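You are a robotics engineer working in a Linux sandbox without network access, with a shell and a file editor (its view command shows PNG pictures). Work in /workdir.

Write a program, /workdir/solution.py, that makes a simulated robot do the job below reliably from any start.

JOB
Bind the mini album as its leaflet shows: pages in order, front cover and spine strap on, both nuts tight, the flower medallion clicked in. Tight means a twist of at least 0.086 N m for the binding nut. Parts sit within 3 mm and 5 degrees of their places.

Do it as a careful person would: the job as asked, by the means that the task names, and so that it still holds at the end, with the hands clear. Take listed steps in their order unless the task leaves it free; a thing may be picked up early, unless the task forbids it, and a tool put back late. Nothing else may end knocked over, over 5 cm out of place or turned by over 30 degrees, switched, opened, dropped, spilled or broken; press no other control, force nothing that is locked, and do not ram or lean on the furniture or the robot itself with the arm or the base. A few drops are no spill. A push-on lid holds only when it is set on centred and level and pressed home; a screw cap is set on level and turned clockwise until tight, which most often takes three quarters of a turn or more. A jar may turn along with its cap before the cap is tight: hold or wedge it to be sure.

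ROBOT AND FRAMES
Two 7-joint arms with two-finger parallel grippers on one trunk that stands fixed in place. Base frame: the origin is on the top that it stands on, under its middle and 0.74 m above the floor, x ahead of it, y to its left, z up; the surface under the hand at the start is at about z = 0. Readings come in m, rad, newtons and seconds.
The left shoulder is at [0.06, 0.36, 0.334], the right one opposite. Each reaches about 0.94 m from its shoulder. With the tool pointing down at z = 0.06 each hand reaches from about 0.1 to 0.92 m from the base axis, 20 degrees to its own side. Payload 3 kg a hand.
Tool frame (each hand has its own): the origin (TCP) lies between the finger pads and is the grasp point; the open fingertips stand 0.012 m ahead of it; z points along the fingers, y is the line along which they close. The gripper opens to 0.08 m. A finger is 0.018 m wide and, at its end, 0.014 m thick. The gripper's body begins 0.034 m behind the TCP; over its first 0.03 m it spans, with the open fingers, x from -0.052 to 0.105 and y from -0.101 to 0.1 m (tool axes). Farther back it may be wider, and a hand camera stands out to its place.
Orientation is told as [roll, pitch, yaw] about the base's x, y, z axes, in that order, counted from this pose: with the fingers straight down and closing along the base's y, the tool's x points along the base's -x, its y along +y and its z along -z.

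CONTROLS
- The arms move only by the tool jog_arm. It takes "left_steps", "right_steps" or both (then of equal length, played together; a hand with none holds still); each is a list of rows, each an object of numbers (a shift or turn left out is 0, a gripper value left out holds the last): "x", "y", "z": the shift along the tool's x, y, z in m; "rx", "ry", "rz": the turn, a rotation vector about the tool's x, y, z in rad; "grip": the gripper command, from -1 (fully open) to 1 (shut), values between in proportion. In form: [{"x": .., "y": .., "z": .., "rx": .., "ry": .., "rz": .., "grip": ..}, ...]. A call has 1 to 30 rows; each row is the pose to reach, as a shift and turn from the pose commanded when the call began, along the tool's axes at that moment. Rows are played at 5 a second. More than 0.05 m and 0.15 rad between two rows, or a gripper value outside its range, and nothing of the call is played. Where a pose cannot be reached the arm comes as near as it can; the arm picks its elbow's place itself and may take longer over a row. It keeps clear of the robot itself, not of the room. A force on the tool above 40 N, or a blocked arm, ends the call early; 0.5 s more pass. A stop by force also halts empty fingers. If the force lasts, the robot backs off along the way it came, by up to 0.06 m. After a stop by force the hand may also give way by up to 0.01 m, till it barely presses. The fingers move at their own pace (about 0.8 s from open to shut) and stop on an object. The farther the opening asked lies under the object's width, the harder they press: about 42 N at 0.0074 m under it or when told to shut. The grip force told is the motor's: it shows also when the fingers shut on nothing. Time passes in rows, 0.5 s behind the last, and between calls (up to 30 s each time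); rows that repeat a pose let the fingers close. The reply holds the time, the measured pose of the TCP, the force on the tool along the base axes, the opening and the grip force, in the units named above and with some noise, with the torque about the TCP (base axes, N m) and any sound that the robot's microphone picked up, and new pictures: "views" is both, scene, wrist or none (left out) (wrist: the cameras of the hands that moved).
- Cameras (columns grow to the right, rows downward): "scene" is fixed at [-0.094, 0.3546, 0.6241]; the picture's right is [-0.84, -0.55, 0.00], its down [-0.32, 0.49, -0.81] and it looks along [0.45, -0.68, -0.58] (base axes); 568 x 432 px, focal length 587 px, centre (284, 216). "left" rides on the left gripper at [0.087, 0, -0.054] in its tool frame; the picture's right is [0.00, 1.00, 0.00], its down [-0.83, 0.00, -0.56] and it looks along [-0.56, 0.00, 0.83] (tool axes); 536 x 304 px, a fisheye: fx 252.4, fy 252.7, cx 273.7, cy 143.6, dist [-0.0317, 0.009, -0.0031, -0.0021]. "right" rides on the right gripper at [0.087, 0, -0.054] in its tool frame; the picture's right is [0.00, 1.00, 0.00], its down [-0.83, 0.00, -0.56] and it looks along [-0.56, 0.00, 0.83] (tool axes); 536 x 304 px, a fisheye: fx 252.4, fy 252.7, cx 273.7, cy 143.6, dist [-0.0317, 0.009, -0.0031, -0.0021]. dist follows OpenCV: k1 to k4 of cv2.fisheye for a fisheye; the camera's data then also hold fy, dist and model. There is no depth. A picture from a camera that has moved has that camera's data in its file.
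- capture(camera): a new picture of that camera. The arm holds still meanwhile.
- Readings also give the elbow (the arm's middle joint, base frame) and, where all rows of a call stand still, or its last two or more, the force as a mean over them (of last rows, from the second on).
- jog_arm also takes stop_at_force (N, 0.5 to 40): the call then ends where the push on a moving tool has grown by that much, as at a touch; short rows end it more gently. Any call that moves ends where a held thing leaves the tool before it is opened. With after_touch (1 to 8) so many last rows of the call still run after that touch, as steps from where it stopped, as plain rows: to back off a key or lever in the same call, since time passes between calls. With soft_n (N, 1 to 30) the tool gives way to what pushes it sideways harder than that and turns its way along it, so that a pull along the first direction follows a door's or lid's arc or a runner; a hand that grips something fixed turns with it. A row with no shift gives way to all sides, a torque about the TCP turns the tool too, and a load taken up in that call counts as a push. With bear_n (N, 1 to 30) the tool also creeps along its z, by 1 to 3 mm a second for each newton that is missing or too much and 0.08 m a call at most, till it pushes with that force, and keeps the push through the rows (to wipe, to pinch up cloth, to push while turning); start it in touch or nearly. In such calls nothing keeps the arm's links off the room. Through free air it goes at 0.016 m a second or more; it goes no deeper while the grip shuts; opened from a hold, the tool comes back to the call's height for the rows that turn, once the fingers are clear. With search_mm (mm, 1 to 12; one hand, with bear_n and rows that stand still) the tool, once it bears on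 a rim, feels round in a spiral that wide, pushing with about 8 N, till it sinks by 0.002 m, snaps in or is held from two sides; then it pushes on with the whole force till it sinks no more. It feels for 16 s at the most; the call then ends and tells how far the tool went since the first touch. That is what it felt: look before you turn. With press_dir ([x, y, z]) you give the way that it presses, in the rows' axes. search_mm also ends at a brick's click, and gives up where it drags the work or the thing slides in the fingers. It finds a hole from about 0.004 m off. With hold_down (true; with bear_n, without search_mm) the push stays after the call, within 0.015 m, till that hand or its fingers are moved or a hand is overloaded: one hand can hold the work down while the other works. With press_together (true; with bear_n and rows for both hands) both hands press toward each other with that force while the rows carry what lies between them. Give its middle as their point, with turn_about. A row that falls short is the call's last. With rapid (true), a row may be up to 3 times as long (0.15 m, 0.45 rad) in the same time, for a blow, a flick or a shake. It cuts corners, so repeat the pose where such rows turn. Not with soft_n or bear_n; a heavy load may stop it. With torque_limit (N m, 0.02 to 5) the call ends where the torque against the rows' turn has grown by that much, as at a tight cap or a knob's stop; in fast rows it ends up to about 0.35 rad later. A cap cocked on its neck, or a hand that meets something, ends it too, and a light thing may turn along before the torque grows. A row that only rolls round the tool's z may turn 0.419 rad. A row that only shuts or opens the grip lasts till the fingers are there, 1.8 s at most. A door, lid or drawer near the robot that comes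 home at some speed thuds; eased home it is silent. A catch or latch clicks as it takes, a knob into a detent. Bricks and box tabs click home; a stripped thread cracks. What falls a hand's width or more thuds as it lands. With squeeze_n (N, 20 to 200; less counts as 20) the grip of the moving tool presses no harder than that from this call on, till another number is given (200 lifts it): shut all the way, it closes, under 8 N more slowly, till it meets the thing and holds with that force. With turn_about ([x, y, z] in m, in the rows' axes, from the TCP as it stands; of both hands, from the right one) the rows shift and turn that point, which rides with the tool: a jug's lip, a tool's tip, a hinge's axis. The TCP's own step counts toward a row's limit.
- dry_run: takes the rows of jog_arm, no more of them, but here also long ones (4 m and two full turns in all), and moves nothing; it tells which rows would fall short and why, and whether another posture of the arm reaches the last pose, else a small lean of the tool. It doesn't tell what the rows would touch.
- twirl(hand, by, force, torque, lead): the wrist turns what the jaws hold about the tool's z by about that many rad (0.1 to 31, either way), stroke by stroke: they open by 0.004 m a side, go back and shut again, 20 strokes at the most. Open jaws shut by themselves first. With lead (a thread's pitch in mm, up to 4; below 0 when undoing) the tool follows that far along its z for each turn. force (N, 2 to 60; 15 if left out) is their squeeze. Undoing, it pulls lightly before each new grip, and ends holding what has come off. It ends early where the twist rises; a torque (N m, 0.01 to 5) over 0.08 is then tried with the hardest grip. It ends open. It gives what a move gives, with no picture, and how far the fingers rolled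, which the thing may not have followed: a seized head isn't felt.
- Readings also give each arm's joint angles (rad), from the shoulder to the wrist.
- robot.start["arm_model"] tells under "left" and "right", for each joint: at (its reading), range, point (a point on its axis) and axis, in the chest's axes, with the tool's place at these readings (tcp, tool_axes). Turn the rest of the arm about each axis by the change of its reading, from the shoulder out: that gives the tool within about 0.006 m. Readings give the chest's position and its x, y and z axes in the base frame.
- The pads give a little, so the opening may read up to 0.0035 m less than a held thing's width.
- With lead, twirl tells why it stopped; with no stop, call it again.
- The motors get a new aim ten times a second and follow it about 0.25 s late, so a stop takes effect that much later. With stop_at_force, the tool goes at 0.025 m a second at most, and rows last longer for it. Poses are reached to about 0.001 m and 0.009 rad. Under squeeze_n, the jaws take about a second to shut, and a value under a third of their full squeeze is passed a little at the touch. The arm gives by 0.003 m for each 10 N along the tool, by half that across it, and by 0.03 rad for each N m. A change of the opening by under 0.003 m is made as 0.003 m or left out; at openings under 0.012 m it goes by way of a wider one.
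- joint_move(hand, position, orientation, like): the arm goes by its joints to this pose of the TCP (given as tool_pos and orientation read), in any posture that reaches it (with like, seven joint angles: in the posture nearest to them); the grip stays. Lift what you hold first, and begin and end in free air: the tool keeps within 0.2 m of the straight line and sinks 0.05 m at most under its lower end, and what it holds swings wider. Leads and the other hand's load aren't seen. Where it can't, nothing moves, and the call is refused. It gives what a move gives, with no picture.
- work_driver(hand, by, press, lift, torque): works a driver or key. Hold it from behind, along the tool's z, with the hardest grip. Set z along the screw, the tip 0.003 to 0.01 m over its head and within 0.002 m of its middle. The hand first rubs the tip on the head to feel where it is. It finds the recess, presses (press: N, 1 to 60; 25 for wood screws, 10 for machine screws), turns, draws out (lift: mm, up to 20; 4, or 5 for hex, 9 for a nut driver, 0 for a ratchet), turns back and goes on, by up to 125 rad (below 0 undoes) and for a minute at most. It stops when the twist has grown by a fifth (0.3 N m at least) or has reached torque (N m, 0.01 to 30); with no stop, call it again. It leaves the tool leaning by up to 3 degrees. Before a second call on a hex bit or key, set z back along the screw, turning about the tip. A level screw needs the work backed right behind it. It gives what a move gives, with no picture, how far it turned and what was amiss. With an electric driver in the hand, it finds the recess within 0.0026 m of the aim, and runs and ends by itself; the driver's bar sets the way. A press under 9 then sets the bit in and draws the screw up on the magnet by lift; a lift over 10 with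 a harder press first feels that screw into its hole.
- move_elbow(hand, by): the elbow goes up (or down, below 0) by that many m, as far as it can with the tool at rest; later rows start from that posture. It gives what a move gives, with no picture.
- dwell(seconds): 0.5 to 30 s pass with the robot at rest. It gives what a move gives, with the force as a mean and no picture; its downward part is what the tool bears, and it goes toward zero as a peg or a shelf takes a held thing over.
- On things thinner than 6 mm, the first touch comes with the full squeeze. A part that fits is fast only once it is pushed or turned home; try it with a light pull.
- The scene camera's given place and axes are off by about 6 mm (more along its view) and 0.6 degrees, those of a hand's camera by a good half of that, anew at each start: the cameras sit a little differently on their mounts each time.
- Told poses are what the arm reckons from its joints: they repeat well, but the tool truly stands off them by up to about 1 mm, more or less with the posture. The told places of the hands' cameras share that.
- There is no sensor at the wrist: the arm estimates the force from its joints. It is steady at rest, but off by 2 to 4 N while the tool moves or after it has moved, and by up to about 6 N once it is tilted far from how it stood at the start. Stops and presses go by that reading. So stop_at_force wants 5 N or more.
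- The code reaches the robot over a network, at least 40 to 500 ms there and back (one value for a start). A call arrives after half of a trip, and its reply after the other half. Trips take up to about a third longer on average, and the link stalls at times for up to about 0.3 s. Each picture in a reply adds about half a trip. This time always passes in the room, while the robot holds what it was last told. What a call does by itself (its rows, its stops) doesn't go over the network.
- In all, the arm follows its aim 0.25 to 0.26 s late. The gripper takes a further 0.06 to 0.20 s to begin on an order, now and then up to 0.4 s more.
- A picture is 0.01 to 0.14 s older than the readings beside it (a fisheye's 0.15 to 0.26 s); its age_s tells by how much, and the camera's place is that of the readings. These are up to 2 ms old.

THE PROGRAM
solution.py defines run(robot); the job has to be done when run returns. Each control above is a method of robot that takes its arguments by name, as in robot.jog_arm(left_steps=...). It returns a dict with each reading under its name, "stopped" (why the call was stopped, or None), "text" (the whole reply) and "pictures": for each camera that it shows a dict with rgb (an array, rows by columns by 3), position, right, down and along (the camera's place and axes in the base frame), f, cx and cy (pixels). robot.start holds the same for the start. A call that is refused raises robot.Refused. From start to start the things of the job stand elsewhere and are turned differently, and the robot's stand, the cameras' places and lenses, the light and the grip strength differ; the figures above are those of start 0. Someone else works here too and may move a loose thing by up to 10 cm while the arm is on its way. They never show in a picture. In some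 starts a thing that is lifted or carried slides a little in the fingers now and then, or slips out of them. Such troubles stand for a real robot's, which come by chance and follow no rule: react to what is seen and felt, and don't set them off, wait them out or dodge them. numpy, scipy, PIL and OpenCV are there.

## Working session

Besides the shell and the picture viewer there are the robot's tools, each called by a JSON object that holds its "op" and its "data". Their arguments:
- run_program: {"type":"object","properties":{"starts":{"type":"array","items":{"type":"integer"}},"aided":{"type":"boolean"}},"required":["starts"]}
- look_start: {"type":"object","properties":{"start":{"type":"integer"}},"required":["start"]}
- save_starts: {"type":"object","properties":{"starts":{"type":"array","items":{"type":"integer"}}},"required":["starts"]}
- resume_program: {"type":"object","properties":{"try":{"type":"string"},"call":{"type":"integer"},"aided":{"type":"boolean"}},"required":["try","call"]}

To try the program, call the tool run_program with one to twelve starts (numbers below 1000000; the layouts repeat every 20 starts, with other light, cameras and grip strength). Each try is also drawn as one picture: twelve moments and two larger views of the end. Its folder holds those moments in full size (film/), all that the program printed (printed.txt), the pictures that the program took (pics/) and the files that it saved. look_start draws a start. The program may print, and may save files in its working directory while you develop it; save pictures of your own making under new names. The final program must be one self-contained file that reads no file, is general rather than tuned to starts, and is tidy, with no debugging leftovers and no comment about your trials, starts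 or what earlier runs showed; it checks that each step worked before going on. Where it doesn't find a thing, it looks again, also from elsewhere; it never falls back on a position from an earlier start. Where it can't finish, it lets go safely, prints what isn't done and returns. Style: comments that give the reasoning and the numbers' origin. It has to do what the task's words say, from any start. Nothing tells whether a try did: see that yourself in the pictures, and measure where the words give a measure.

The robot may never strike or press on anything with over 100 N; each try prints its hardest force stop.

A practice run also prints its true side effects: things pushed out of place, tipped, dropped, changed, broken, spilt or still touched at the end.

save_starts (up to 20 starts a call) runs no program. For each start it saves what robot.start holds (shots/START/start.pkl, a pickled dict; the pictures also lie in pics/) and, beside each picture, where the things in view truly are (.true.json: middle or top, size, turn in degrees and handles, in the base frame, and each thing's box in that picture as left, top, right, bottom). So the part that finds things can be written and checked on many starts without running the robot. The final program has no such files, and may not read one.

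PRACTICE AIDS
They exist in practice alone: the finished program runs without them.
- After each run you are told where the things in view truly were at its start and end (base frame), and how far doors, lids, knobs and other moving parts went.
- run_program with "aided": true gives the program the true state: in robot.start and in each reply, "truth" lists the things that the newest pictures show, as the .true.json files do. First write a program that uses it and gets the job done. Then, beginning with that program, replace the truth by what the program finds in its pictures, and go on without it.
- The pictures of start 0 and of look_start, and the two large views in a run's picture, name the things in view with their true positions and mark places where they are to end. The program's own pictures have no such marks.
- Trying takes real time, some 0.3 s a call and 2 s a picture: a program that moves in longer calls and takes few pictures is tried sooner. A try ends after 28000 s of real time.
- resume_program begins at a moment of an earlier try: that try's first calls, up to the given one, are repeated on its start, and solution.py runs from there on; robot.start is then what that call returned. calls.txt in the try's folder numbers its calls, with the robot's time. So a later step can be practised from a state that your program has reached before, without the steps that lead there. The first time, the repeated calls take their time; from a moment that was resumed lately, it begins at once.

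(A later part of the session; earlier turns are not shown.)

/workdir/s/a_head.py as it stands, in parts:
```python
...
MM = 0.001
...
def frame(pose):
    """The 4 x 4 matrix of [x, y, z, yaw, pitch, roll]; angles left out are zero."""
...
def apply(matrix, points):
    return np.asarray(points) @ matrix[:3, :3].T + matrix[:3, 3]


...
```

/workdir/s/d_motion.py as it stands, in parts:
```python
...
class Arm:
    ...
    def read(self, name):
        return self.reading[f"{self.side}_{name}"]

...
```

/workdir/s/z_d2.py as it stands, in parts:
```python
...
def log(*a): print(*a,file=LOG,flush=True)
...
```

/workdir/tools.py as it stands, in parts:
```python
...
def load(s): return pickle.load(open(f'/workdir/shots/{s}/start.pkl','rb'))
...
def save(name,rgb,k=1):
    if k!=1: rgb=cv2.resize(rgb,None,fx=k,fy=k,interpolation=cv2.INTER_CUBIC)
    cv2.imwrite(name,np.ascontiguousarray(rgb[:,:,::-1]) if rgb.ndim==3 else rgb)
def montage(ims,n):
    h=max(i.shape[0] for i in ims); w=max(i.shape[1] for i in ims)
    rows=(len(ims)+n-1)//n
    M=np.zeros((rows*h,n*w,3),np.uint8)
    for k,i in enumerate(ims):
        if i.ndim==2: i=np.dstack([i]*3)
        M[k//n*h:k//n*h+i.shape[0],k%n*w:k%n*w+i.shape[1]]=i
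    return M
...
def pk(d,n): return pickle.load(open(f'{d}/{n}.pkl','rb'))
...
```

View /workdir/v/a.png

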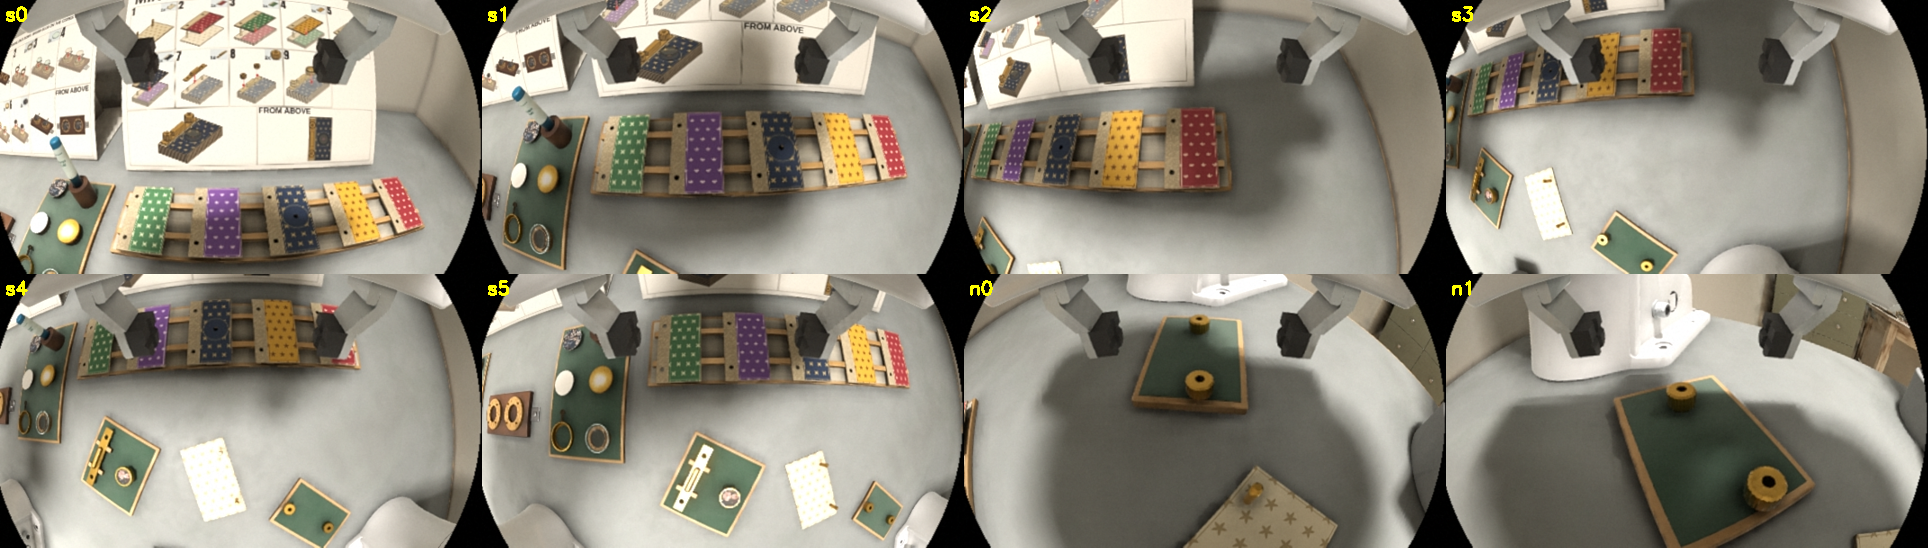

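{"op": "run_program", "data": {"starts": [20,27,28,31,30,36,25,34,29], "aided": true}}

```text
start 20: the program ran to its end; ended at 63 s after 78 calls; force stops 0; side effects: none; picture: runs/021_start20/film.png
truly, at the start (base frame, m): album back cover middle [0.261, -0.221, 0.012], turned 97.0 degrees; album page middle [0.434, -0.427, 0.017], turned -88.0 degrees; album page middle [0.425, -0.075, 0.017], turned -88.0 degrees; album page middle [0.432, -0.339, 0.017], turned -88.0 degrees; album page middle [0.427, -0.163, 0.017], turned -88.0 degrees; album front cover middle [0.429, -0.251, 0.018], turned -88.0 degrees; spine strap middle [0.203, -0.059, 0.021], turned -65.0 degrees; binding nut middle [0.224, -0.385, 0.014], turned 112.0 degrees; binding nut middle [0.225, -0.431, 0.014], turned 112.0 degrees; flower medallion middle [0.224, -0.105, 0.02], turned -65.0 degrees; brush glue middle [0.445, 0.07, 0.068], turned -90.0 degrees; album leaflet middle [0.617, -0.204, 0.133], turned -90.0 degrees; navy card back middle [0.452, 0.14, 0.019], turned -90.0 degrees; inked core middle [0.38, 0.07, 0.02], turned -90.0 degrees; right layer board middle [0.375, 0.105, 0.022], turned -90.0 degrees; charm leaflet middle [0.634, 0.31, 0.133], turned -90.0 degrees
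truly, at the end (base frame, m): album back cover middle [0.261, -0.221, 0.012], turned 97.0 degrees; album page middle [0.434, -0.427, 0.017], turned -88.0 degrees; album page middle [0.425, -0.075, 0.017], turned -88.0 degrees; album page middle [0.432, -0.339, 0.017], turned -88.0 degrees; album page middle [0.427, -0.163, 0.017], turned -88.0 degrees; album front cover middle [0.429, -0.251, 0.018], turned -88.0 degrees; page board middle [0.429, -0.251, 0.008], turned -88.0 degrees; nut board middle [0.233, -0.408, 0.004], turned -68.0 degrees; album leaflet middle [0.617, -0.204, 0.133], turned -90.0 degrees; trim board middle [0.214, -0.083, 0.008], turned -65.0 degrees

start 27: the program ran to its end; ended at 54 s after 56 calls; force stops 0; side effects: none; picture: runs/021_start27/film.png
truly, at the start (base frame, m): album back cover middle [0.232, -0.121, 0.012], turned -92.0 degrees; album page middle [0.363, -0.314, 0.017], turned -92.0 degrees; album page middle [0.377, 0.038, 0.017], turned -92.0 degrees; album page middle [0.367, -0.226, 0.017], turned -92.0 degrees; album page middle [0.374, -0.05, 0.017], turned -92.0 degrees; album front cover middle [0.37, -0.138, 0.018], turned -92.0 degrees; spine strap middle [0.214, 0.071, 0.021], turned -126.0 degrees; binding nut middle [0.238, -0.295, 0.014], turned 120.0 degrees; flower medallion middle [0.185, 0.03, 0.02], turned -126.0 degrees; album leaflet middle [0.555, -0.053, 0.133], turned -93.0 degrees; brush glue middle [0.395, 0.22, 0.068], turned -90.0 degrees; navy card back middle [0.402, 0.29, 0.019], turned -90.0 degrees; inked core middle [0.33, 0.22, 0.02], turned -90.0 degrees; right layer board middle [0.325, 0.255, 0.022], turned -90.0 degrees; picture disc middle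 [0.33, 0.29, 0.019], turned -90.0 degrees; charm leaflet middle [0.584, 0.46, 0.133], turned -90.0 degrees
truly, at the end (base frame, m): album back cover middle [0.232, -0.121, 0.012], turned -92.0 degrees; album page middle [0.363, -0.314, 0.017], turned -92.0 degrees; album page middle [0.377, 0.038, 0.017], turned -92.0 degrees; album page middle [0.367, -0.226, 0.017], turned -92.0 degrees; album page middle [0.374, -0.05, 0.017], turned -92.0 degrees; album front cover middle [0.37, -0.138, 0.018], turned -92.0 degrees; spine strap middle [0.214, 0.071, 0.021], turned -126.0 degrees; binding nut middle [0.199, -0.264, 0.014], turned -168.0 degrees; binding nut middle [0.238, -0.295, 0.014], turned 120.0 degrees; flower medallion middle [0.185, 0.03, 0.02], turned -126.0 degrees; nut board middle [0.226, -0.273, 0.004], turned -60.0 degrees; page board middle [0.37, -0.138, 0.008], turned -92.0 degrees; album leaflet middle [0.555, -0.053, 0.133], turned -93.0 degrees; trim board middle [0.199, 0.049, 0.008], turned -126.0 degrees

start 28: the program ran to its end; ended at 76 s after 143 calls; force stops 0; side effects: none; picture: runs/021_start28/film.png
truly, at the start (base frame, m): album back cover middle [0.24, -0.078, 0.012], turned -82.0 degrees; album page middle [0.379, -0.328, 0.017], turned -87.0 degrees; album page middle [0.361, 0.024, 0.017], turned -87.0 degrees; album page middle [0.374, -0.24, 0.017], turned -87.0 degrees; album page middle [0.366, -0.064, 0.017], turned -87.0 degrees; album front cover middle [0.37, -0.152, 0.018], turned -87.0 degrees; spine strap middle [0.199, 0.094, 0.021], turned -93.0 degrees; binding nut middle [0.132, -0.204, 0.014], turned 89.0 degrees; binding nut middle [0.15, -0.233, 0.014], turned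 10.0 degrees; flower medallion middle [0.197, 0.044, 0.02], turned -93.0 degrees; brush glue middle [0.395, 0.22, 0.068], turned -90.0 degrees; album leaflet middle [0.565, -0.137, 0.133], turned -86.0 degrees; navy card back middle [0.402, 0.29, 0.019], turned -90.0 degrees; inked core middle [0.33, 0.22, 0.02], turned -90.0 degrees; right layer board middle [0.325, 0.255, 0.022], turned -90.0 degrees; page board middle [0.37, -0.152, 0.008], turned -87.0 degrees
truly, at the end (base frame, m): album back cover middle [0.24, -0.078, 0.012], turned -82.0 degrees; album page middle [0.379, -0.328, 0.017], turned -87.0 degrees; album page middle [0.361, 0.024, 0.017], turned -87.0 degrees; album page middle [0.374, -0.24, 0.017], turned -87.0 degrees; album page middle [0.366, -0.064, 0.017], turned -87.0 degrees; album front cover middle [0.37, -0.152, 0.018], turned -87.0 degrees; spine strap middle [0.199, 0.094, 0.021], turned -93.0 degrees; binding nut middle [0.132, -0.204, 0.014], turned 89.0 degrees; binding nut middle [0.15, -0.233, 0.014], turned 10.0 degrees; flower medallion middle [0.197, 0.044, 0.02], turned -93.0 degrees; nut board middle [0.132, -0.229, 0.004], turned -91.0 degrees; page board middle [0.37, -0.152, 0.008], turned -87.0 degrees; trim board middle [0.198, 0.068, 0.008], turned -93.0 degrees; album leaflet middle [0.565, -0.137, 0.133], turned -86.0 degrees

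start 31: the program ran to its end; ended at 64 s after 80 calls; force stops 0; side effects: none; picture: runs/021_start31/film.png
truly, at the start (base frame, m): album back cover middle [0.187, -0.067, 0.012], turned -115.0 degrees; album page middle [0.36, -0.269, 0.017], turned -91.0 degrees; album page middle [0.368, 0.083, 0.017], turned -91.0 degrees; album page middle [0.362, -0.181, 0.017], turned -91.0 degrees; album page middle [0.366, -0.005, 0.017], turned -91.0 degrees; album front cover middle [0.364, -0.093, 0.018], turned -91.0 degrees; spine strap middle [0.165, 0.085, 0.021], turned -82.0 degrees; binding nut middle [0.168, -0.246, 0.014], turned -87.0 degrees; binding nut middle [0.195, -0.286, 0.014], turned 109.0 degrees; flower medallion middle [0.172, 0.035, 0.02], turned -82.0 degrees; album leaflet middle [0.558, -0.119, 0.133], turned -83.0 degrees; brush glue middle [0.395, 0.22, 0.068], turned -90.0 degrees; page board middle [0.364, -0.093, 0.008], turned -91.0 degrees; navy card back middle [0.402, 0.29, 0.019], turned -90.0 degrees; inked core middle [0.33, 0.22, 0.02], turned -90.0 degrees; right layer board middle [0.325, 0.255, 0.022], turned -90.0 degrees
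truly, at the end (base frame, m): album back cover middle [0.187, -0.067, 0.012], turned -115.0 degrees; album page middle [0.36, -0.269, 0.017], turned -91.0 degrees; album page middle [0.368, 0.083, 0.017], turned -91.0 degrees; album page middle [0.362, -0.181, 0.017], turned -91.0 degrees; album page middle [0.366, -0.005, 0.017], turned -91.0 degrees; album front cover middle [0.364, -0.093, 0.018], turned -91.0 degrees; spine strap middle [0.165, 0.085, 0.021], turned -82.0 degrees; binding nut middle [0.168, -0.246, 0.014], turned -87.0 degrees; binding nut middle [0.195, -0.286, 0.014], turned 109.0 degrees; flower medallion middle [0.172, 0.035, 0.02], turned -82.0 degrees; nut board middle [0.186, -0.262, 0.004], turned -71.0 degrees; page board middle [0.364, -0.093, 0.008], turned -91.0 degrees; album leaflet middle [0.558, -0.119, 0.133], turned -83.0 degrees; trim board middle [0.169, 0.059, 0.008], turned -82.0 degrees

start 30: the program ran to its end; ended at 53 s after 56 calls; force stops 0; side effects: none; picture: runs/021_start30/film.png
truly, at the start (base frame, m): album back cover middle [0.259, -0.169, 0.012], turned -88.0 degrees; album page middle [0.409, -0.333, 0.017], turned -90.0 degrees; album page middle [0.409, 0.019, 0.017], turned -90.0 degrees; album page middle [0.409, -0.245, 0.017], turned -90.0 degrees; album page middle [0.409, -0.069, 0.017], turned -90.0 degrees; album front cover middle [0.409, -0.157, 0.018], turned -90.0 degrees; spine strap middle [0.263, -0.023, 0.021], turned -69.0 degrees; binding nut middle [0.214, -0.291, 0.014], turned 121.0 degrees; binding nut middle [0.24, -0.334, 0.014], turned 121.0 degrees; flower medallion middle [0.281, -0.07, 0.02], turned -69.0 degrees; brush glue middle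 [0.445, 0.12, 0.068], turned -90.0 degrees; navy card back middle [0.452, 0.19, 0.019], turned -90.0 degrees; album leaflet middle [0.609, -0.24, 0.133], turned -87.0 degrees; charm leaflet middle [0.634, 0.36, 0.133], turned -90.0 degrees; inked core middle [0.38, 0.12, 0.02], turned -90.0 degrees; nut board middle [0.227, -0.313, 0.004], turned -59.0 degrees
truly, at the end (base frame, m): album back cover middle [0.259, -0.169, 0.012], turned -88.0 degrees; album page middle [0.409, -0.333, 0.017], turned -90.0 degrees; album page middle [0.409, 0.019, 0.017], turned -90.0 degrees; album page middle [0.409, -0.245, 0.017], turned -90.0 degrees; album page middle [0.409, -0.069, 0.017], turned -90.0 degrees; album front cover middle [0.409, -0.157, 0.018], turned -90.0 degrees; spine strap middle [0.263, -0.023, 0.021], turned -69.0 degrees; binding nut middle [0.214, -0.291, 0.014], turned 121.0 degrees; binding nut middle [0.24, -0.334, 0.014], turned 121.0 degrees; flower medallion middle [0.281, -0.07, 0.02], turned -69.0 degrees; nut board middle [0.227, -0.313, 0.004], turned -59.0 degrees; page board middle [0.409, -0.157, 0.008], turned -90.0 degrees; album leaflet middle [0.609, -0.24, 0.133], turned -87.0 degrees; trim board middle [0.272, -0.048, 0.008], turned -69.0 degrees

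start 36: the program ran to its end; ended at 64 s after 56 calls; force stops 0; side effects: none; picture: runs/021_start36/film.png
truly, at the start (base frame, m): album back cover middle [0.278, -0.113, 0.012], turned -99.0 degrees; album page middle [0.444, -0.34, 0.017], turned -86.0 degrees; album page middle [0.418, 0.011, 0.017], turned -86.0 degrees; album page middle [0.438, -0.252, 0.017], turned -86.0 degrees; album page middle [0.425, -0.077, 0.017], turned -86.0 degrees; album front cover middle [0.431, -0.164, 0.018], turned -86.0 degrees; spine strap middle [0.247, 0.048, 0.021], turned -86.0 degrees; binding nut middle [0.3, -0.232, 0.014], turned 66.0 degrees; binding nut middle [0.28, -0.277, 0.014], turned 66.0 degrees; flower medallion middle [0.243, -0.015, 0.017], turned -27.0 degrees; brush glue middle [0.445, 0.17, 0.068], turned -90.0 degrees; album leaflet middle [0.63, -0.046, 0.133], turned -91.0 degrees; inked core middle [0.38, 0.17, 0.02], turned -90.0 degrees; navy card back middle [0.452, 0.24, 0.019], turned -90.0 degrees; right layer board middle [0.375, 0.205, 0.022], turned -90.0 degrees; picture disc middle [0.38, 0.24, 0.019], turned -90.0 degrees
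truly, at the end (base frame, m): album back cover middle [0.278, -0.113, 0.012], turned -99.0 degrees; album page middle [0.444, -0.34, 0.017], turned -86.0 degrees; album page middle [0.418, 0.011, 0.017], turned -86.0 degrees; album page middle [0.438, -0.252, 0.017], turned -86.0 degrees; album page middle [0.425, -0.077, 0.017], turned -86.0 degrees; album front cover middle [0.431, -0.164, 0.018], turned -86.0 degrees; spine strap middle [0.247, 0.048, 0.021], turned -86.0 degrees; binding nut middle [0.3, -0.232, 0.014], turned 66.0 degrees; binding nut middle [0.28, -0.277, 0.014], turned 66.0 degrees; flower medallion middle [0.243, -0.015, 0.017], turned -27.0 degrees; nut board middle [0.29, -0.255, 0.004], turned -114.0 degrees; page board middle [0.431, -0.164, 0.008], turned -86.0 degrees; album leaflet middle [0.63, -0.046, 0.133], turned -91.0 degrees; trim board middle [0.249, 0.022, 0.008], turned -86.0 degrees

start 25: the program ran to its end; ended at 65 s after 68 calls; force stops 0; side effects: none; picture: runs/021_start25/film.png
truly, at the start (base frame, m): album back cover middle [0.189, -0.06, 0.012], turned -102.0 degrees; album page middle [0.329, -0.326, 0.017], turned -88.0 degrees; album page middle [0.314, 0.026, 0.017], turned -88.0 degrees; album page middle [0.325, -0.238, 0.017], turned -88.0 degrees; album page middle [0.318, -0.062, 0.017], turned -88.0 degrees; album front cover middle [0.321, -0.15, 0.018], turned -88.0 degrees; spine strap middle [0.134, 0.087, 0.021], turned -93.0 degrees; flower medallion middle [0.132, 0.037, 0.02], turned -93.0 degrees; album leaflet middle [0.511, -0.019, 0.133], turned -93.0 degrees; brush glue middle [0.345, 0.22, 0.068], turned -90.0 degrees; inked core middle [0.28,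 0.22, 0.02], turned -90.0 degrees; navy card back middle [0.352, 0.29, 0.019], turned -90.0 degrees; right layer board middle [0.275, 0.255, 0.022], turned -90.0 degrees; page board middle [0.321, -0.15, 0.008], turned -88.0 degrees; picture disc middle [0.28, 0.29, 0.019], turned -90.0 degrees; glass cabochon middle [0.2, 0.22, 0.018], turned -90.0 degrees
truly, at the end (base frame, m): album back cover middle [0.189, -0.06, 0.012], turned -102.0 degrees; album page middle [0.329, -0.326, 0.017], turned -88.0 degrees; album page middle [0.314, 0.026, 0.017], turned -88.0 degrees; album page middle [0.325, -0.238, 0.017], turned -88.0 degrees; album page middle [0.318, -0.062, 0.017], turned -88.0 degrees; album front cover middle [0.321, -0.15, 0.018], turned -88.0 degrees; spine strap middle [0.134, 0.087, 0.021], turned -93.0 degrees; flower medallion middle [0.132, 0.037, 0.02], turned -93.0 degrees; page board middle [0.321, -0.15, 0.008], turned -88.0 degrees; album leaflet middle [0.511, -0.019, 0.133], turned -93.0 degrees; trim board middle [0.133, 0.061, 0.008], turned -93.0 degrees

start 34: the program ran to its end; ended at 86 s after 66 calls; force stops 0; side effects: none; picture: runs/021_start34/film.png
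truly, at the start (base frame, m): album back cover middle [0.23, -0.324, 0.012], turned 176.0 degrees; album page middle [0.417, -0.516, 0.017], turned -93.0 degrees; album page middle [0.437, -0.165, 0.017], turned -93.0 degrees; album page middle [0.422, -0.428, 0.017], turned -93.0 degrees; album page middle [0.432, -0.252, 0.017], turned -93.0 degrees; album front cover middle [0.427, -0.34, 0.018], turned -93.0 degrees; spine strap middle [0.244, -0.139, 0.021], turned -63.0 degrees; binding nut middle [0.223, -0.507, 0.014], turned 168.0 degrees; binding nut middle [0.219, -0.536, 0.014], turned 76.0 degrees; flower medallion middle [0.267, -0.183, 0.02], turned -63.0 degrees; brush glue middle [0.445, -0.03, 0.068], turned -90.0 degrees; navy card back middle [0.452, 0.04, 0.019], turned -90.0 degrees; inked core middle [0.38, -0.03, 0.02], turned -90.0 degrees; picture disc middle [0.38, 0.04, 0.019], turned -90.0 degrees; right layer board middle [0.375, 0.005, 0.022], turned -90.0 degrees; charm leaflet middle [0.634, 0.21, 0.133], turned -90.0 degrees
truly, at the end (base frame, m): album back cover middle [0.23, -0.324, 0.012], turned 176.0 degrees; album page middle [0.417, -0.516, 0.017], turned -93.0 degrees; album page middle [0.437, -0.165, 0.017], turned -93.0 degrees; album page middle [0.422, -0.428, 0.017], turned -93.0 degrees; album page middle [0.432, -0.252, 0.017], turned -93.0 degrees; album front cover middle [0.427, -0.34, 0.018], turned -93.0 degrees; spine strap middle [0.244, -0.139, 0.021], turned -63.0 degrees; binding nut middle [0.223, -0.507, 0.014], turned 168.0 degrees; binding nut middle [0.219, -0.536, 0.014], turned 76.0 degrees; flower medallion middle [0.267, -0.183, 0.02], turned -63.0 degrees; nut board middle [0.225, -0.512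, 0.004], turned -104.0 degrees; page board middle [0.427, -0.34, 0.008], turned -93.0 degrees; album leaflet middle [0.614, -0.282, 0.133], turned -92.0 degrees; trim board middle [0.256, -0.162, 0.008], turned -63.0 degrees

start 29: the program ran to its end; ended at 62 s after 56 calls; force stops 0; side effects: none; picture: runs/021_start29/film.png
truly, at the start (base frame, m): album back cover middle [0.231, -0.104, 0.012], turned -17.0 degrees; album page middle [0.379, -0.292, 0.017], turned -92.0 degrees; album page middle [0.388, 0.06, 0.017], turned -92.0 degrees; album page middle [0.381, -0.204, 0.017], turned -92.0 degrees; album page middle [0.386, -0.028, 0.017], turned -92.0 degrees; album front cover middle [0.384, -0.116, 0.018], turned -92.0 degrees; spine strap middle [0.202, 0.106, 0.021], turned -116.0 degrees; binding nut middle [0.25, -0.224, 0.014], turned -42.0 degrees; binding nut middle [0.245, -0.305, 0.014], turned 10.0 degrees; flower medallion middle [0.18, 0.061, 0.02], turned -116.0 degrees; album leaflet middle [0.578, -0.149, 0.133], turned -88.0 degrees; brush glue middle [0.395, 0.22, 0.068], turned -90.0 degrees; nut board middle [0.258, -0.266, 0.004], turned -96.0 degrees; page board middle [0.384, -0.116, 0.008], turned -92.0 degrees; navy card back middle [0.402, 0.29, 0.019], turned -90.0 degrees; inked core middle [0.33, 0.22, 0.02], turned -90.0 degrees
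truly, at the end (base frame, m): album back cover middle [0.231, -0.104, 0.012], turned -17.0 degrees; album page middle [0.379, -0.292, 0.017], turned -92.0 degrees; album page middle [0.388, 0.06, 0.017], turned -92.0 degrees; album page middle [0.381, -0.204, 0.017], turned -92.0 degrees; album page middle [0.386, -0.028, 0.017], turned -92.0 degrees; album front cover middle [0.384, -0.116, 0.018], turned -92.0 degrees; spine strap middle [0.202, 0.106, 0.021], turned -116.0 degrees; binding nut middle [0.25, -0.224, 0.014], turned -42.0 degrees; binding nut middle [0.245, -0.305, 0.014], turned 10.0 degrees; flower medallion middle [0.18, 0.061, 0.02], turned -116.0 degrees; nut board middle [0.258, -0.266, 0.004], turned -96.0 degrees; page board middle [0.384, -0.116, 0.008], turned -92.0 degrees; album leaflet middle [0.578, -0.149, 0.133], turned -88.0 degrees; trim board middle [0.19, 0.083, 0.008], turned -116.0 degrees
```

```bash
cd /workdir && grep -H -E "skip|no park|right" runs/021*/log.txt | cut -c10-110; python - <<'E'
from tools import *
ims=[]
for d in sorted(glob.glob('runs/021*')):
    try: ims.append(pk(d,'s4')['pic']['rgb'][::-1,::-1])
    except: pass
save('v/a.png',montage(ims,3))
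E
```

```text
start20/log.txt:p4 right [0.419, -0.428, 0.06, 0.035, 0.0, 0.0] [-0.407, 0.169, 0.175, 2.812, -0.178,
start28/log.txt:skip m0
start28/log.txt:skip m1
start28/log.txt:no park
start28/log.txt:no park
start28/log.txt:no park
start28/log.txt:no park
start28/log.txt:no park
start28/log.txt:skip t0
start28/log.txt:no park
start28/log.txt:skip p0
start28/log.txt:no park
start28/log.txt:skip p1
start28/log.txt:no park
start28/log.txt:skip p2
start28/log.txt:skip p4
start34/log.txt:skip b0
start34/log.txt:skip b1
start34/log.txt:skip b2
start34/log.txt:n0 right [0.223, -0.507, 0.055, 0.0, 0.55, 0.0] [-0.466, 0.058, -0.131, 2.937, -0.482
start34/log.txt:n1 right [0.219, -0.536, 0.055, 0.0, 0.55, 0.0] [-0.51, 0.08, -0.18, 2.901, -0.538, 0
start34/log.txt:p4 right [0.402, -0.515, 0.06, -0.052, 0.0, 0.0] [-0.309, 0.183, -0.096, 2.78, 0.091,
```

View /workdir/v/a.png

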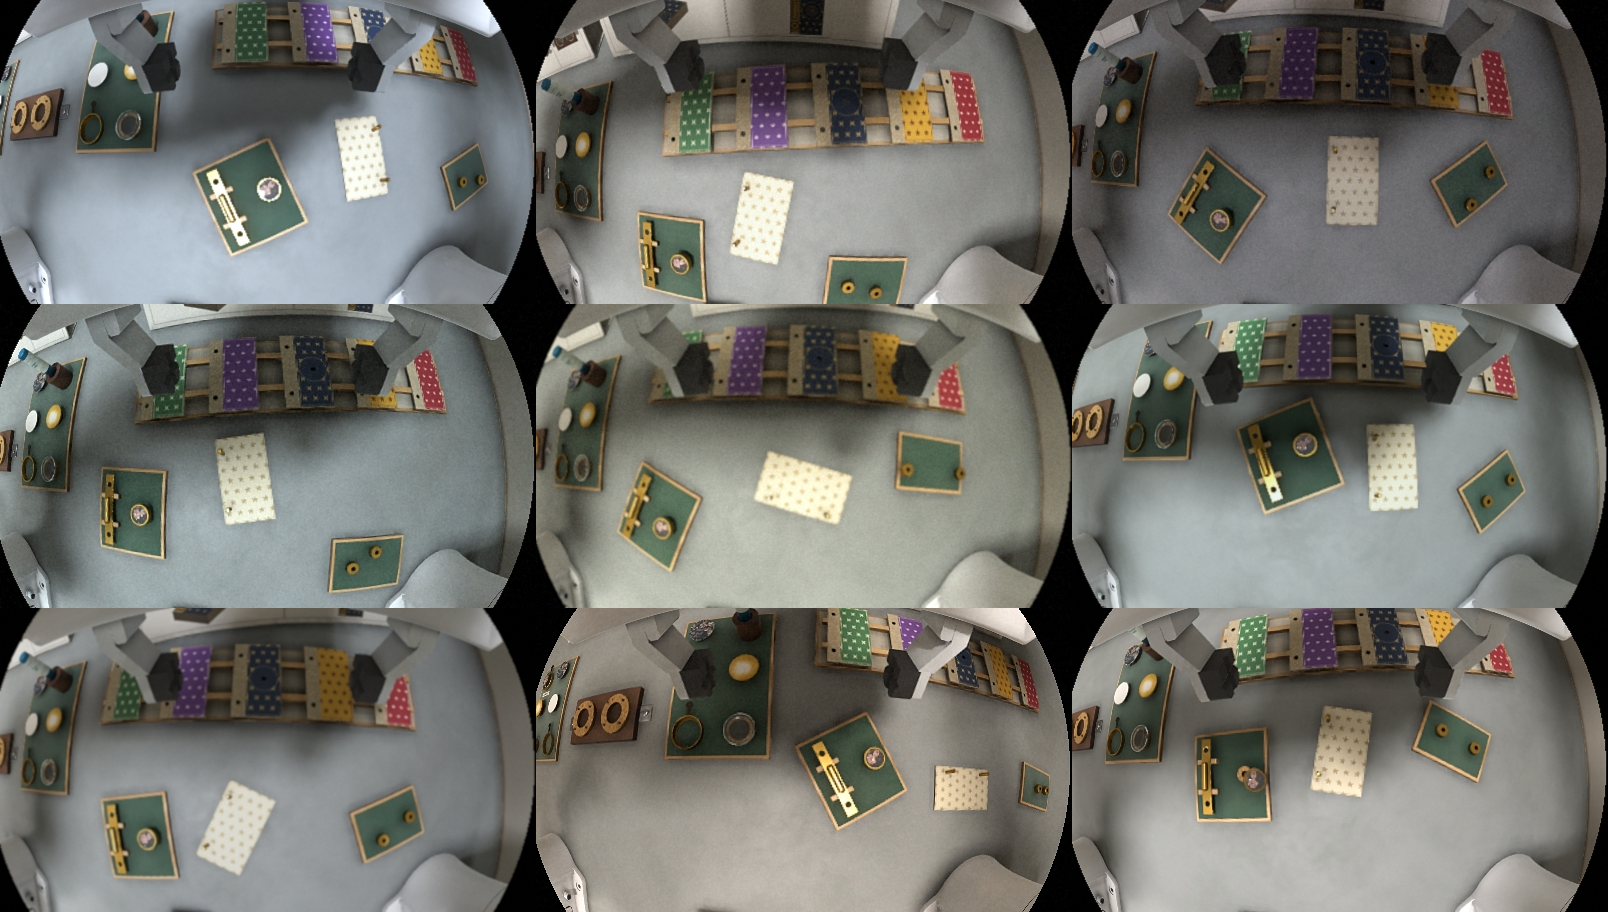

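```bash
cd /workdir && grep -E "^(n0|n1)" runs/021_start28/log.txt; cat > s/b_view.py <<'E'

# ------------------------------------------------------------------------------------ pictures

class View:
    """A picture of a hand camera (fisheye), with the geometry to measure in it."""

    def __init__(self, picture, mount):
        axes = np.array([picture["right"], picture["down"], picture["along"]]).T
        self.told = np.eye(4)
        self.told[:3, :3] = Rotation.from_matrix(axes).as_matrix()
        self.told[:3, 3] = picture["position"]
        self.focal = np.array([picture["f"], picture["fy"]])
        self.centre = np.array([picture["cx"], picture["cy"]])
        self.distortion = np.r_[picture["dist"][::-1], 1]
        self.remount(mount)
        # On a logarithmic scale a shadow only adds a constant; the 12 keeps the grain of dark
        # pixels small. The grey top fills most of any picture and gives the colour cast.
        shades = np.log(picture["rgb"].astype(np.float32) + 12)
        tints = (shades - shades.mean(2, keepdims=True))[(picture["rgb"].min(2) > 40)
                                                         & (picture["rgb"].max(2) < 240)][::7]
        cast = np.zeros(3, np.float32)
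        for radius in (0.25, 0.15, 0.1, 0.06, 0.06):
            near = np.linalg.norm(tints - cast, axis=1) < radius
            cast = np.median(tints[near], axis=0) if near.any() else cast
        self.shades = shades - cast

    def remount(self, mount):
        """Correct the told camera pose by a shift and a turn in the camera's own axes."""
        self.place = self.told[:3, 3] + self.told[:3, :3] @ mount[:3]
        self.axes = self.told[:3, :3] @ Rotation.from_rotvec(mount[3:]).as_matrix()

    def project(self, points):
        local = (points - self.place) @ self.axes
        sideways = np.hypot(local[..., 0], local[..., 1]) + 1e-12
        angle = np.arctan2(sideways, local[..., 2])
        scale = angle * np.polyval(self.distortion, np.minimum(angle, 1.3) ** 2) / sideways
        return local[..., :2] * scale[..., None] * self.focal + self.centre

    def sample(self, points):
        """Log colours at a two-dimensional array of points, and which of them are in view."""
        pixels = self.project(points).astype(np.float32)
        height, width = self.shades.shape[:2]
        seen = (pixels > 1).all(-1) & (pixels[..., 0] < width - 2) & (pixels[..., 1] < height - 2)
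        seen &= np.linalg.norm((pixels - self.centre) / self.focal, axis=-1) < 0.98  # image circle
        return cv2.remap(self.shades, pixels, None, cv2.INTER_CUBIC, borderMode=cv2.BORDER_REPLICATE), seen

E
cat > dev.py <<'E'
from tools import *
import os,re
for f in sorted(glob.glob('/workdir/s/[a-c]_*.py')): exec(open(f).read())
RUNS=sorted(glob.glob('/workdir/runs/015_*')+glob.glob('/workdir/runs/02[01]_*'))
NAMES=['green','purple','navy','yellow','red']
def TT(d):
    T=json.load(open(d+'/T.json')); o={}
    P=sorted(T['album page']+T['album front cover'],key=lambda t:-t['centre'][1])
    def f(t,z): return frame([t['centre'][0],t['centre'][1],z,np.radians(t['yaw']+90)])
    for n,t in zip(NAMES,P): o[n]=[f(t,.019 if n=='navy' else .0184)]
    o['back']=[f(T['album back cover'][0],.0027)]
    o['nut']=[f(t,.020) for t in T.get('binding nut',[])]
    o['strap']=[f(T['spine strap'][0],.018)]
    o['medallion']=[f(t,t['centre'][2]+.007) for t in T['flower medallion'][:1]]
    return o
def views(d,pat='.*'):
    for f in sorted(glob.glob(d+'/*.pkl')):
        n=os.path.basename(f)[:-4]
        if re.fullmatch(pat,n): yield n,pk(d,n)
def rgb8(sh): return np.clip(np.exp(sh)-12,0,255).astype(np.uint8)
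E
cat > t3.py <<'E'
from dev import *
import collections
S=collections.defaultdict(list)
def g(x0,x1,y0,y1,z=0): 
    X,Y=np.meshgrid(np.linspace(x0,x1,12),np.linspace(y0,y1,6)); return np.dstack([X,Y,X*0+z])*MM
for d in RUNS:
    T=TT(d)
    for n,p in views(d):
        v=View(p['pic'],np.zeros(6))
        for k,regs in [(c,[(c,g(-40,40,-22,6)),('spine',g(-22,22,18,24))]) for c in NAMES]+[('back',[('back',g(-40,40,-22,6))]),('strap',[('strap',g(-28,28,-2,2))]),('nut',[('nut',g(-5,5,-5,5))]),('medallion',[('face',g(-6,6,-6,6))]),('strap',[('felt',g(22,40,-28,-16,-10))])]:
            for M in T[k]:
                px=v.project(M[:3,3])
                if not(60<px[0]<480 and 10<px[1]<190): continue
                for nm,G in regs:
                    s,ok=v.sample(apply(M,G))
                    if ok.all(): s=np.median(s.reshape(-1,3),axis=0); S[nm].append([s[0]-s[1],s[1]-s[2],s.mean()])
for k,a in S.items():
    a=np.array(a); print('%7s %3d'%(k,len(a)),*[np.round(np.percentile(a[:,i],[1,10,50,90,99]),2) for i in range(3)])
E
python t3.py
```

```text
n0 left [0.132, -0.204, 0.055, -2.1, 0.0, 0.0] [1.166, 0.55, 0.26, 2.126, -0.284, 0.497, -0.461] [0.1319, 0.1371, 0.562] 37.7
n1 left [0.15, -0.233, 0.055, -1.6, 0.0, 0.0] [0.241, 1.723, 1.503, 1.908, -1.737, 1.557, 0.555] [0.343, 0.206, 0.281] 45.8
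   back  84 [-0.01  0.    0.08  0.1   0.11] [-0.05  0.04  0.15  0.18  0.2 ] [4.4  4.62 4.96 5.56 5.58]
   face  51 [-0.03  0.09  0.15  0.18  0.2 ] [0.01 0.03 0.06 0.18 0.26] [4.15 4.38 4.78 5.2  5.35]
  green  30 [-0.39 -0.39 -0.31 -0.26 -0.24] [0.24 0.25 0.28 0.31 0.32] [3.9  4.09 4.59 4.87 4.95]
  spine 178 [0.05 0.07 0.09 0.12 0.13] [0.09 0.11 0.16 0.21 0.22] [4.21 4.47 4.88 5.32 5.4 ]
  strap  67 [-0.    0.1   0.25  0.29  0.3 ] [0.09 0.34 0.69 0.77 0.81] [3.7  3.89 4.41 5.25 5.53]
   felt  71 [-0.21 -0.2  -0.17 -0.11 -0.09] [0.1  0.11 0.14 0.18 0.2 ] [3.4  3.59 4.04 4.7  4.84]
    nut 106 [-0.11  0.02  0.2   0.25  0.28] [0.01 0.27 0.55 0.66 0.71] [3.96 4.23 4.55 5.05 5.48]
 purple  44 [0.27 0.29 0.32 0.34 0.35] [-0.59 -0.57 -0.46 -0.44 -0.39] [3.93 4.07 4.52 4.95 5.02]
 yellow  37 [0.19 0.21 0.24 0.28 0.33] [0.65 0.69 0.76 0.8  0.81] [4.2  4.4  4.91 5.1  5.16]
   navy  38 [-0.17 -0.15 -0.11 -0.06 -0.04] [-0.3  -0.28 -0.22 -0.16 -0.12] [3.77 3.95 4.32 4.48 4.53]
    red  24 [0.64 0.69 0.76 0.81 0.83] [-0.12 -0.08 -0.06 -0.04 -0.03] [3.73 3.99 4.39 4.74 4.81]
```

```bash
cd /workdir && cat > t4.py <<'E'
from dev import *
ims=[]
def side(v,P,half=(0.008,0.016),res=0.00008):
    d=P-v.place; d[2]=0; d/=np.linalg.norm(d); r=np.array([d[1],-d[0],0])
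    A,B=np.meshgrid(np.arange(-half[0],half[0],res),np.arange(half[1],-half[1],-res))
    s,_=v.sample(P+A[...,None]*r+B[...,None]*np.array([0,0,1.])); im=np.exp(s)-12
    return np.clip(im*200/np.percentile(im,97),0,255).astype(np.uint8)
for d in RUNS[3:9]:
    T=TT(d)
    for n,p in views(d,'b[12]'):
        v=View(p['pic'],np.zeros(6)); Q=apply(T['back'][0],[[.032,.021,.011],[-.032,.021,.011]])
        ims.append(side(v,min(Q,key=lambda q:np.linalg.norm(q-v.place))))
ims=ims[:10]
for d in RUNS[3:8]:
    T=TT(d)
    for n,p in views(d,'m0'):
        v=View(p['pic'],np.zeros(6)); ims.append(side(v,T['medallion'][0][:3,3]-[0,0,.005],(.02,.02),.0001)); ims.append(None)
M=np.vstack([np.hstack(ims[:10]),np.hstack([i for i in ims[10:] if i is not None])[:,:2000]])
save('v/a.png',M)
E
python t4.py
```

```text
(no output)
```

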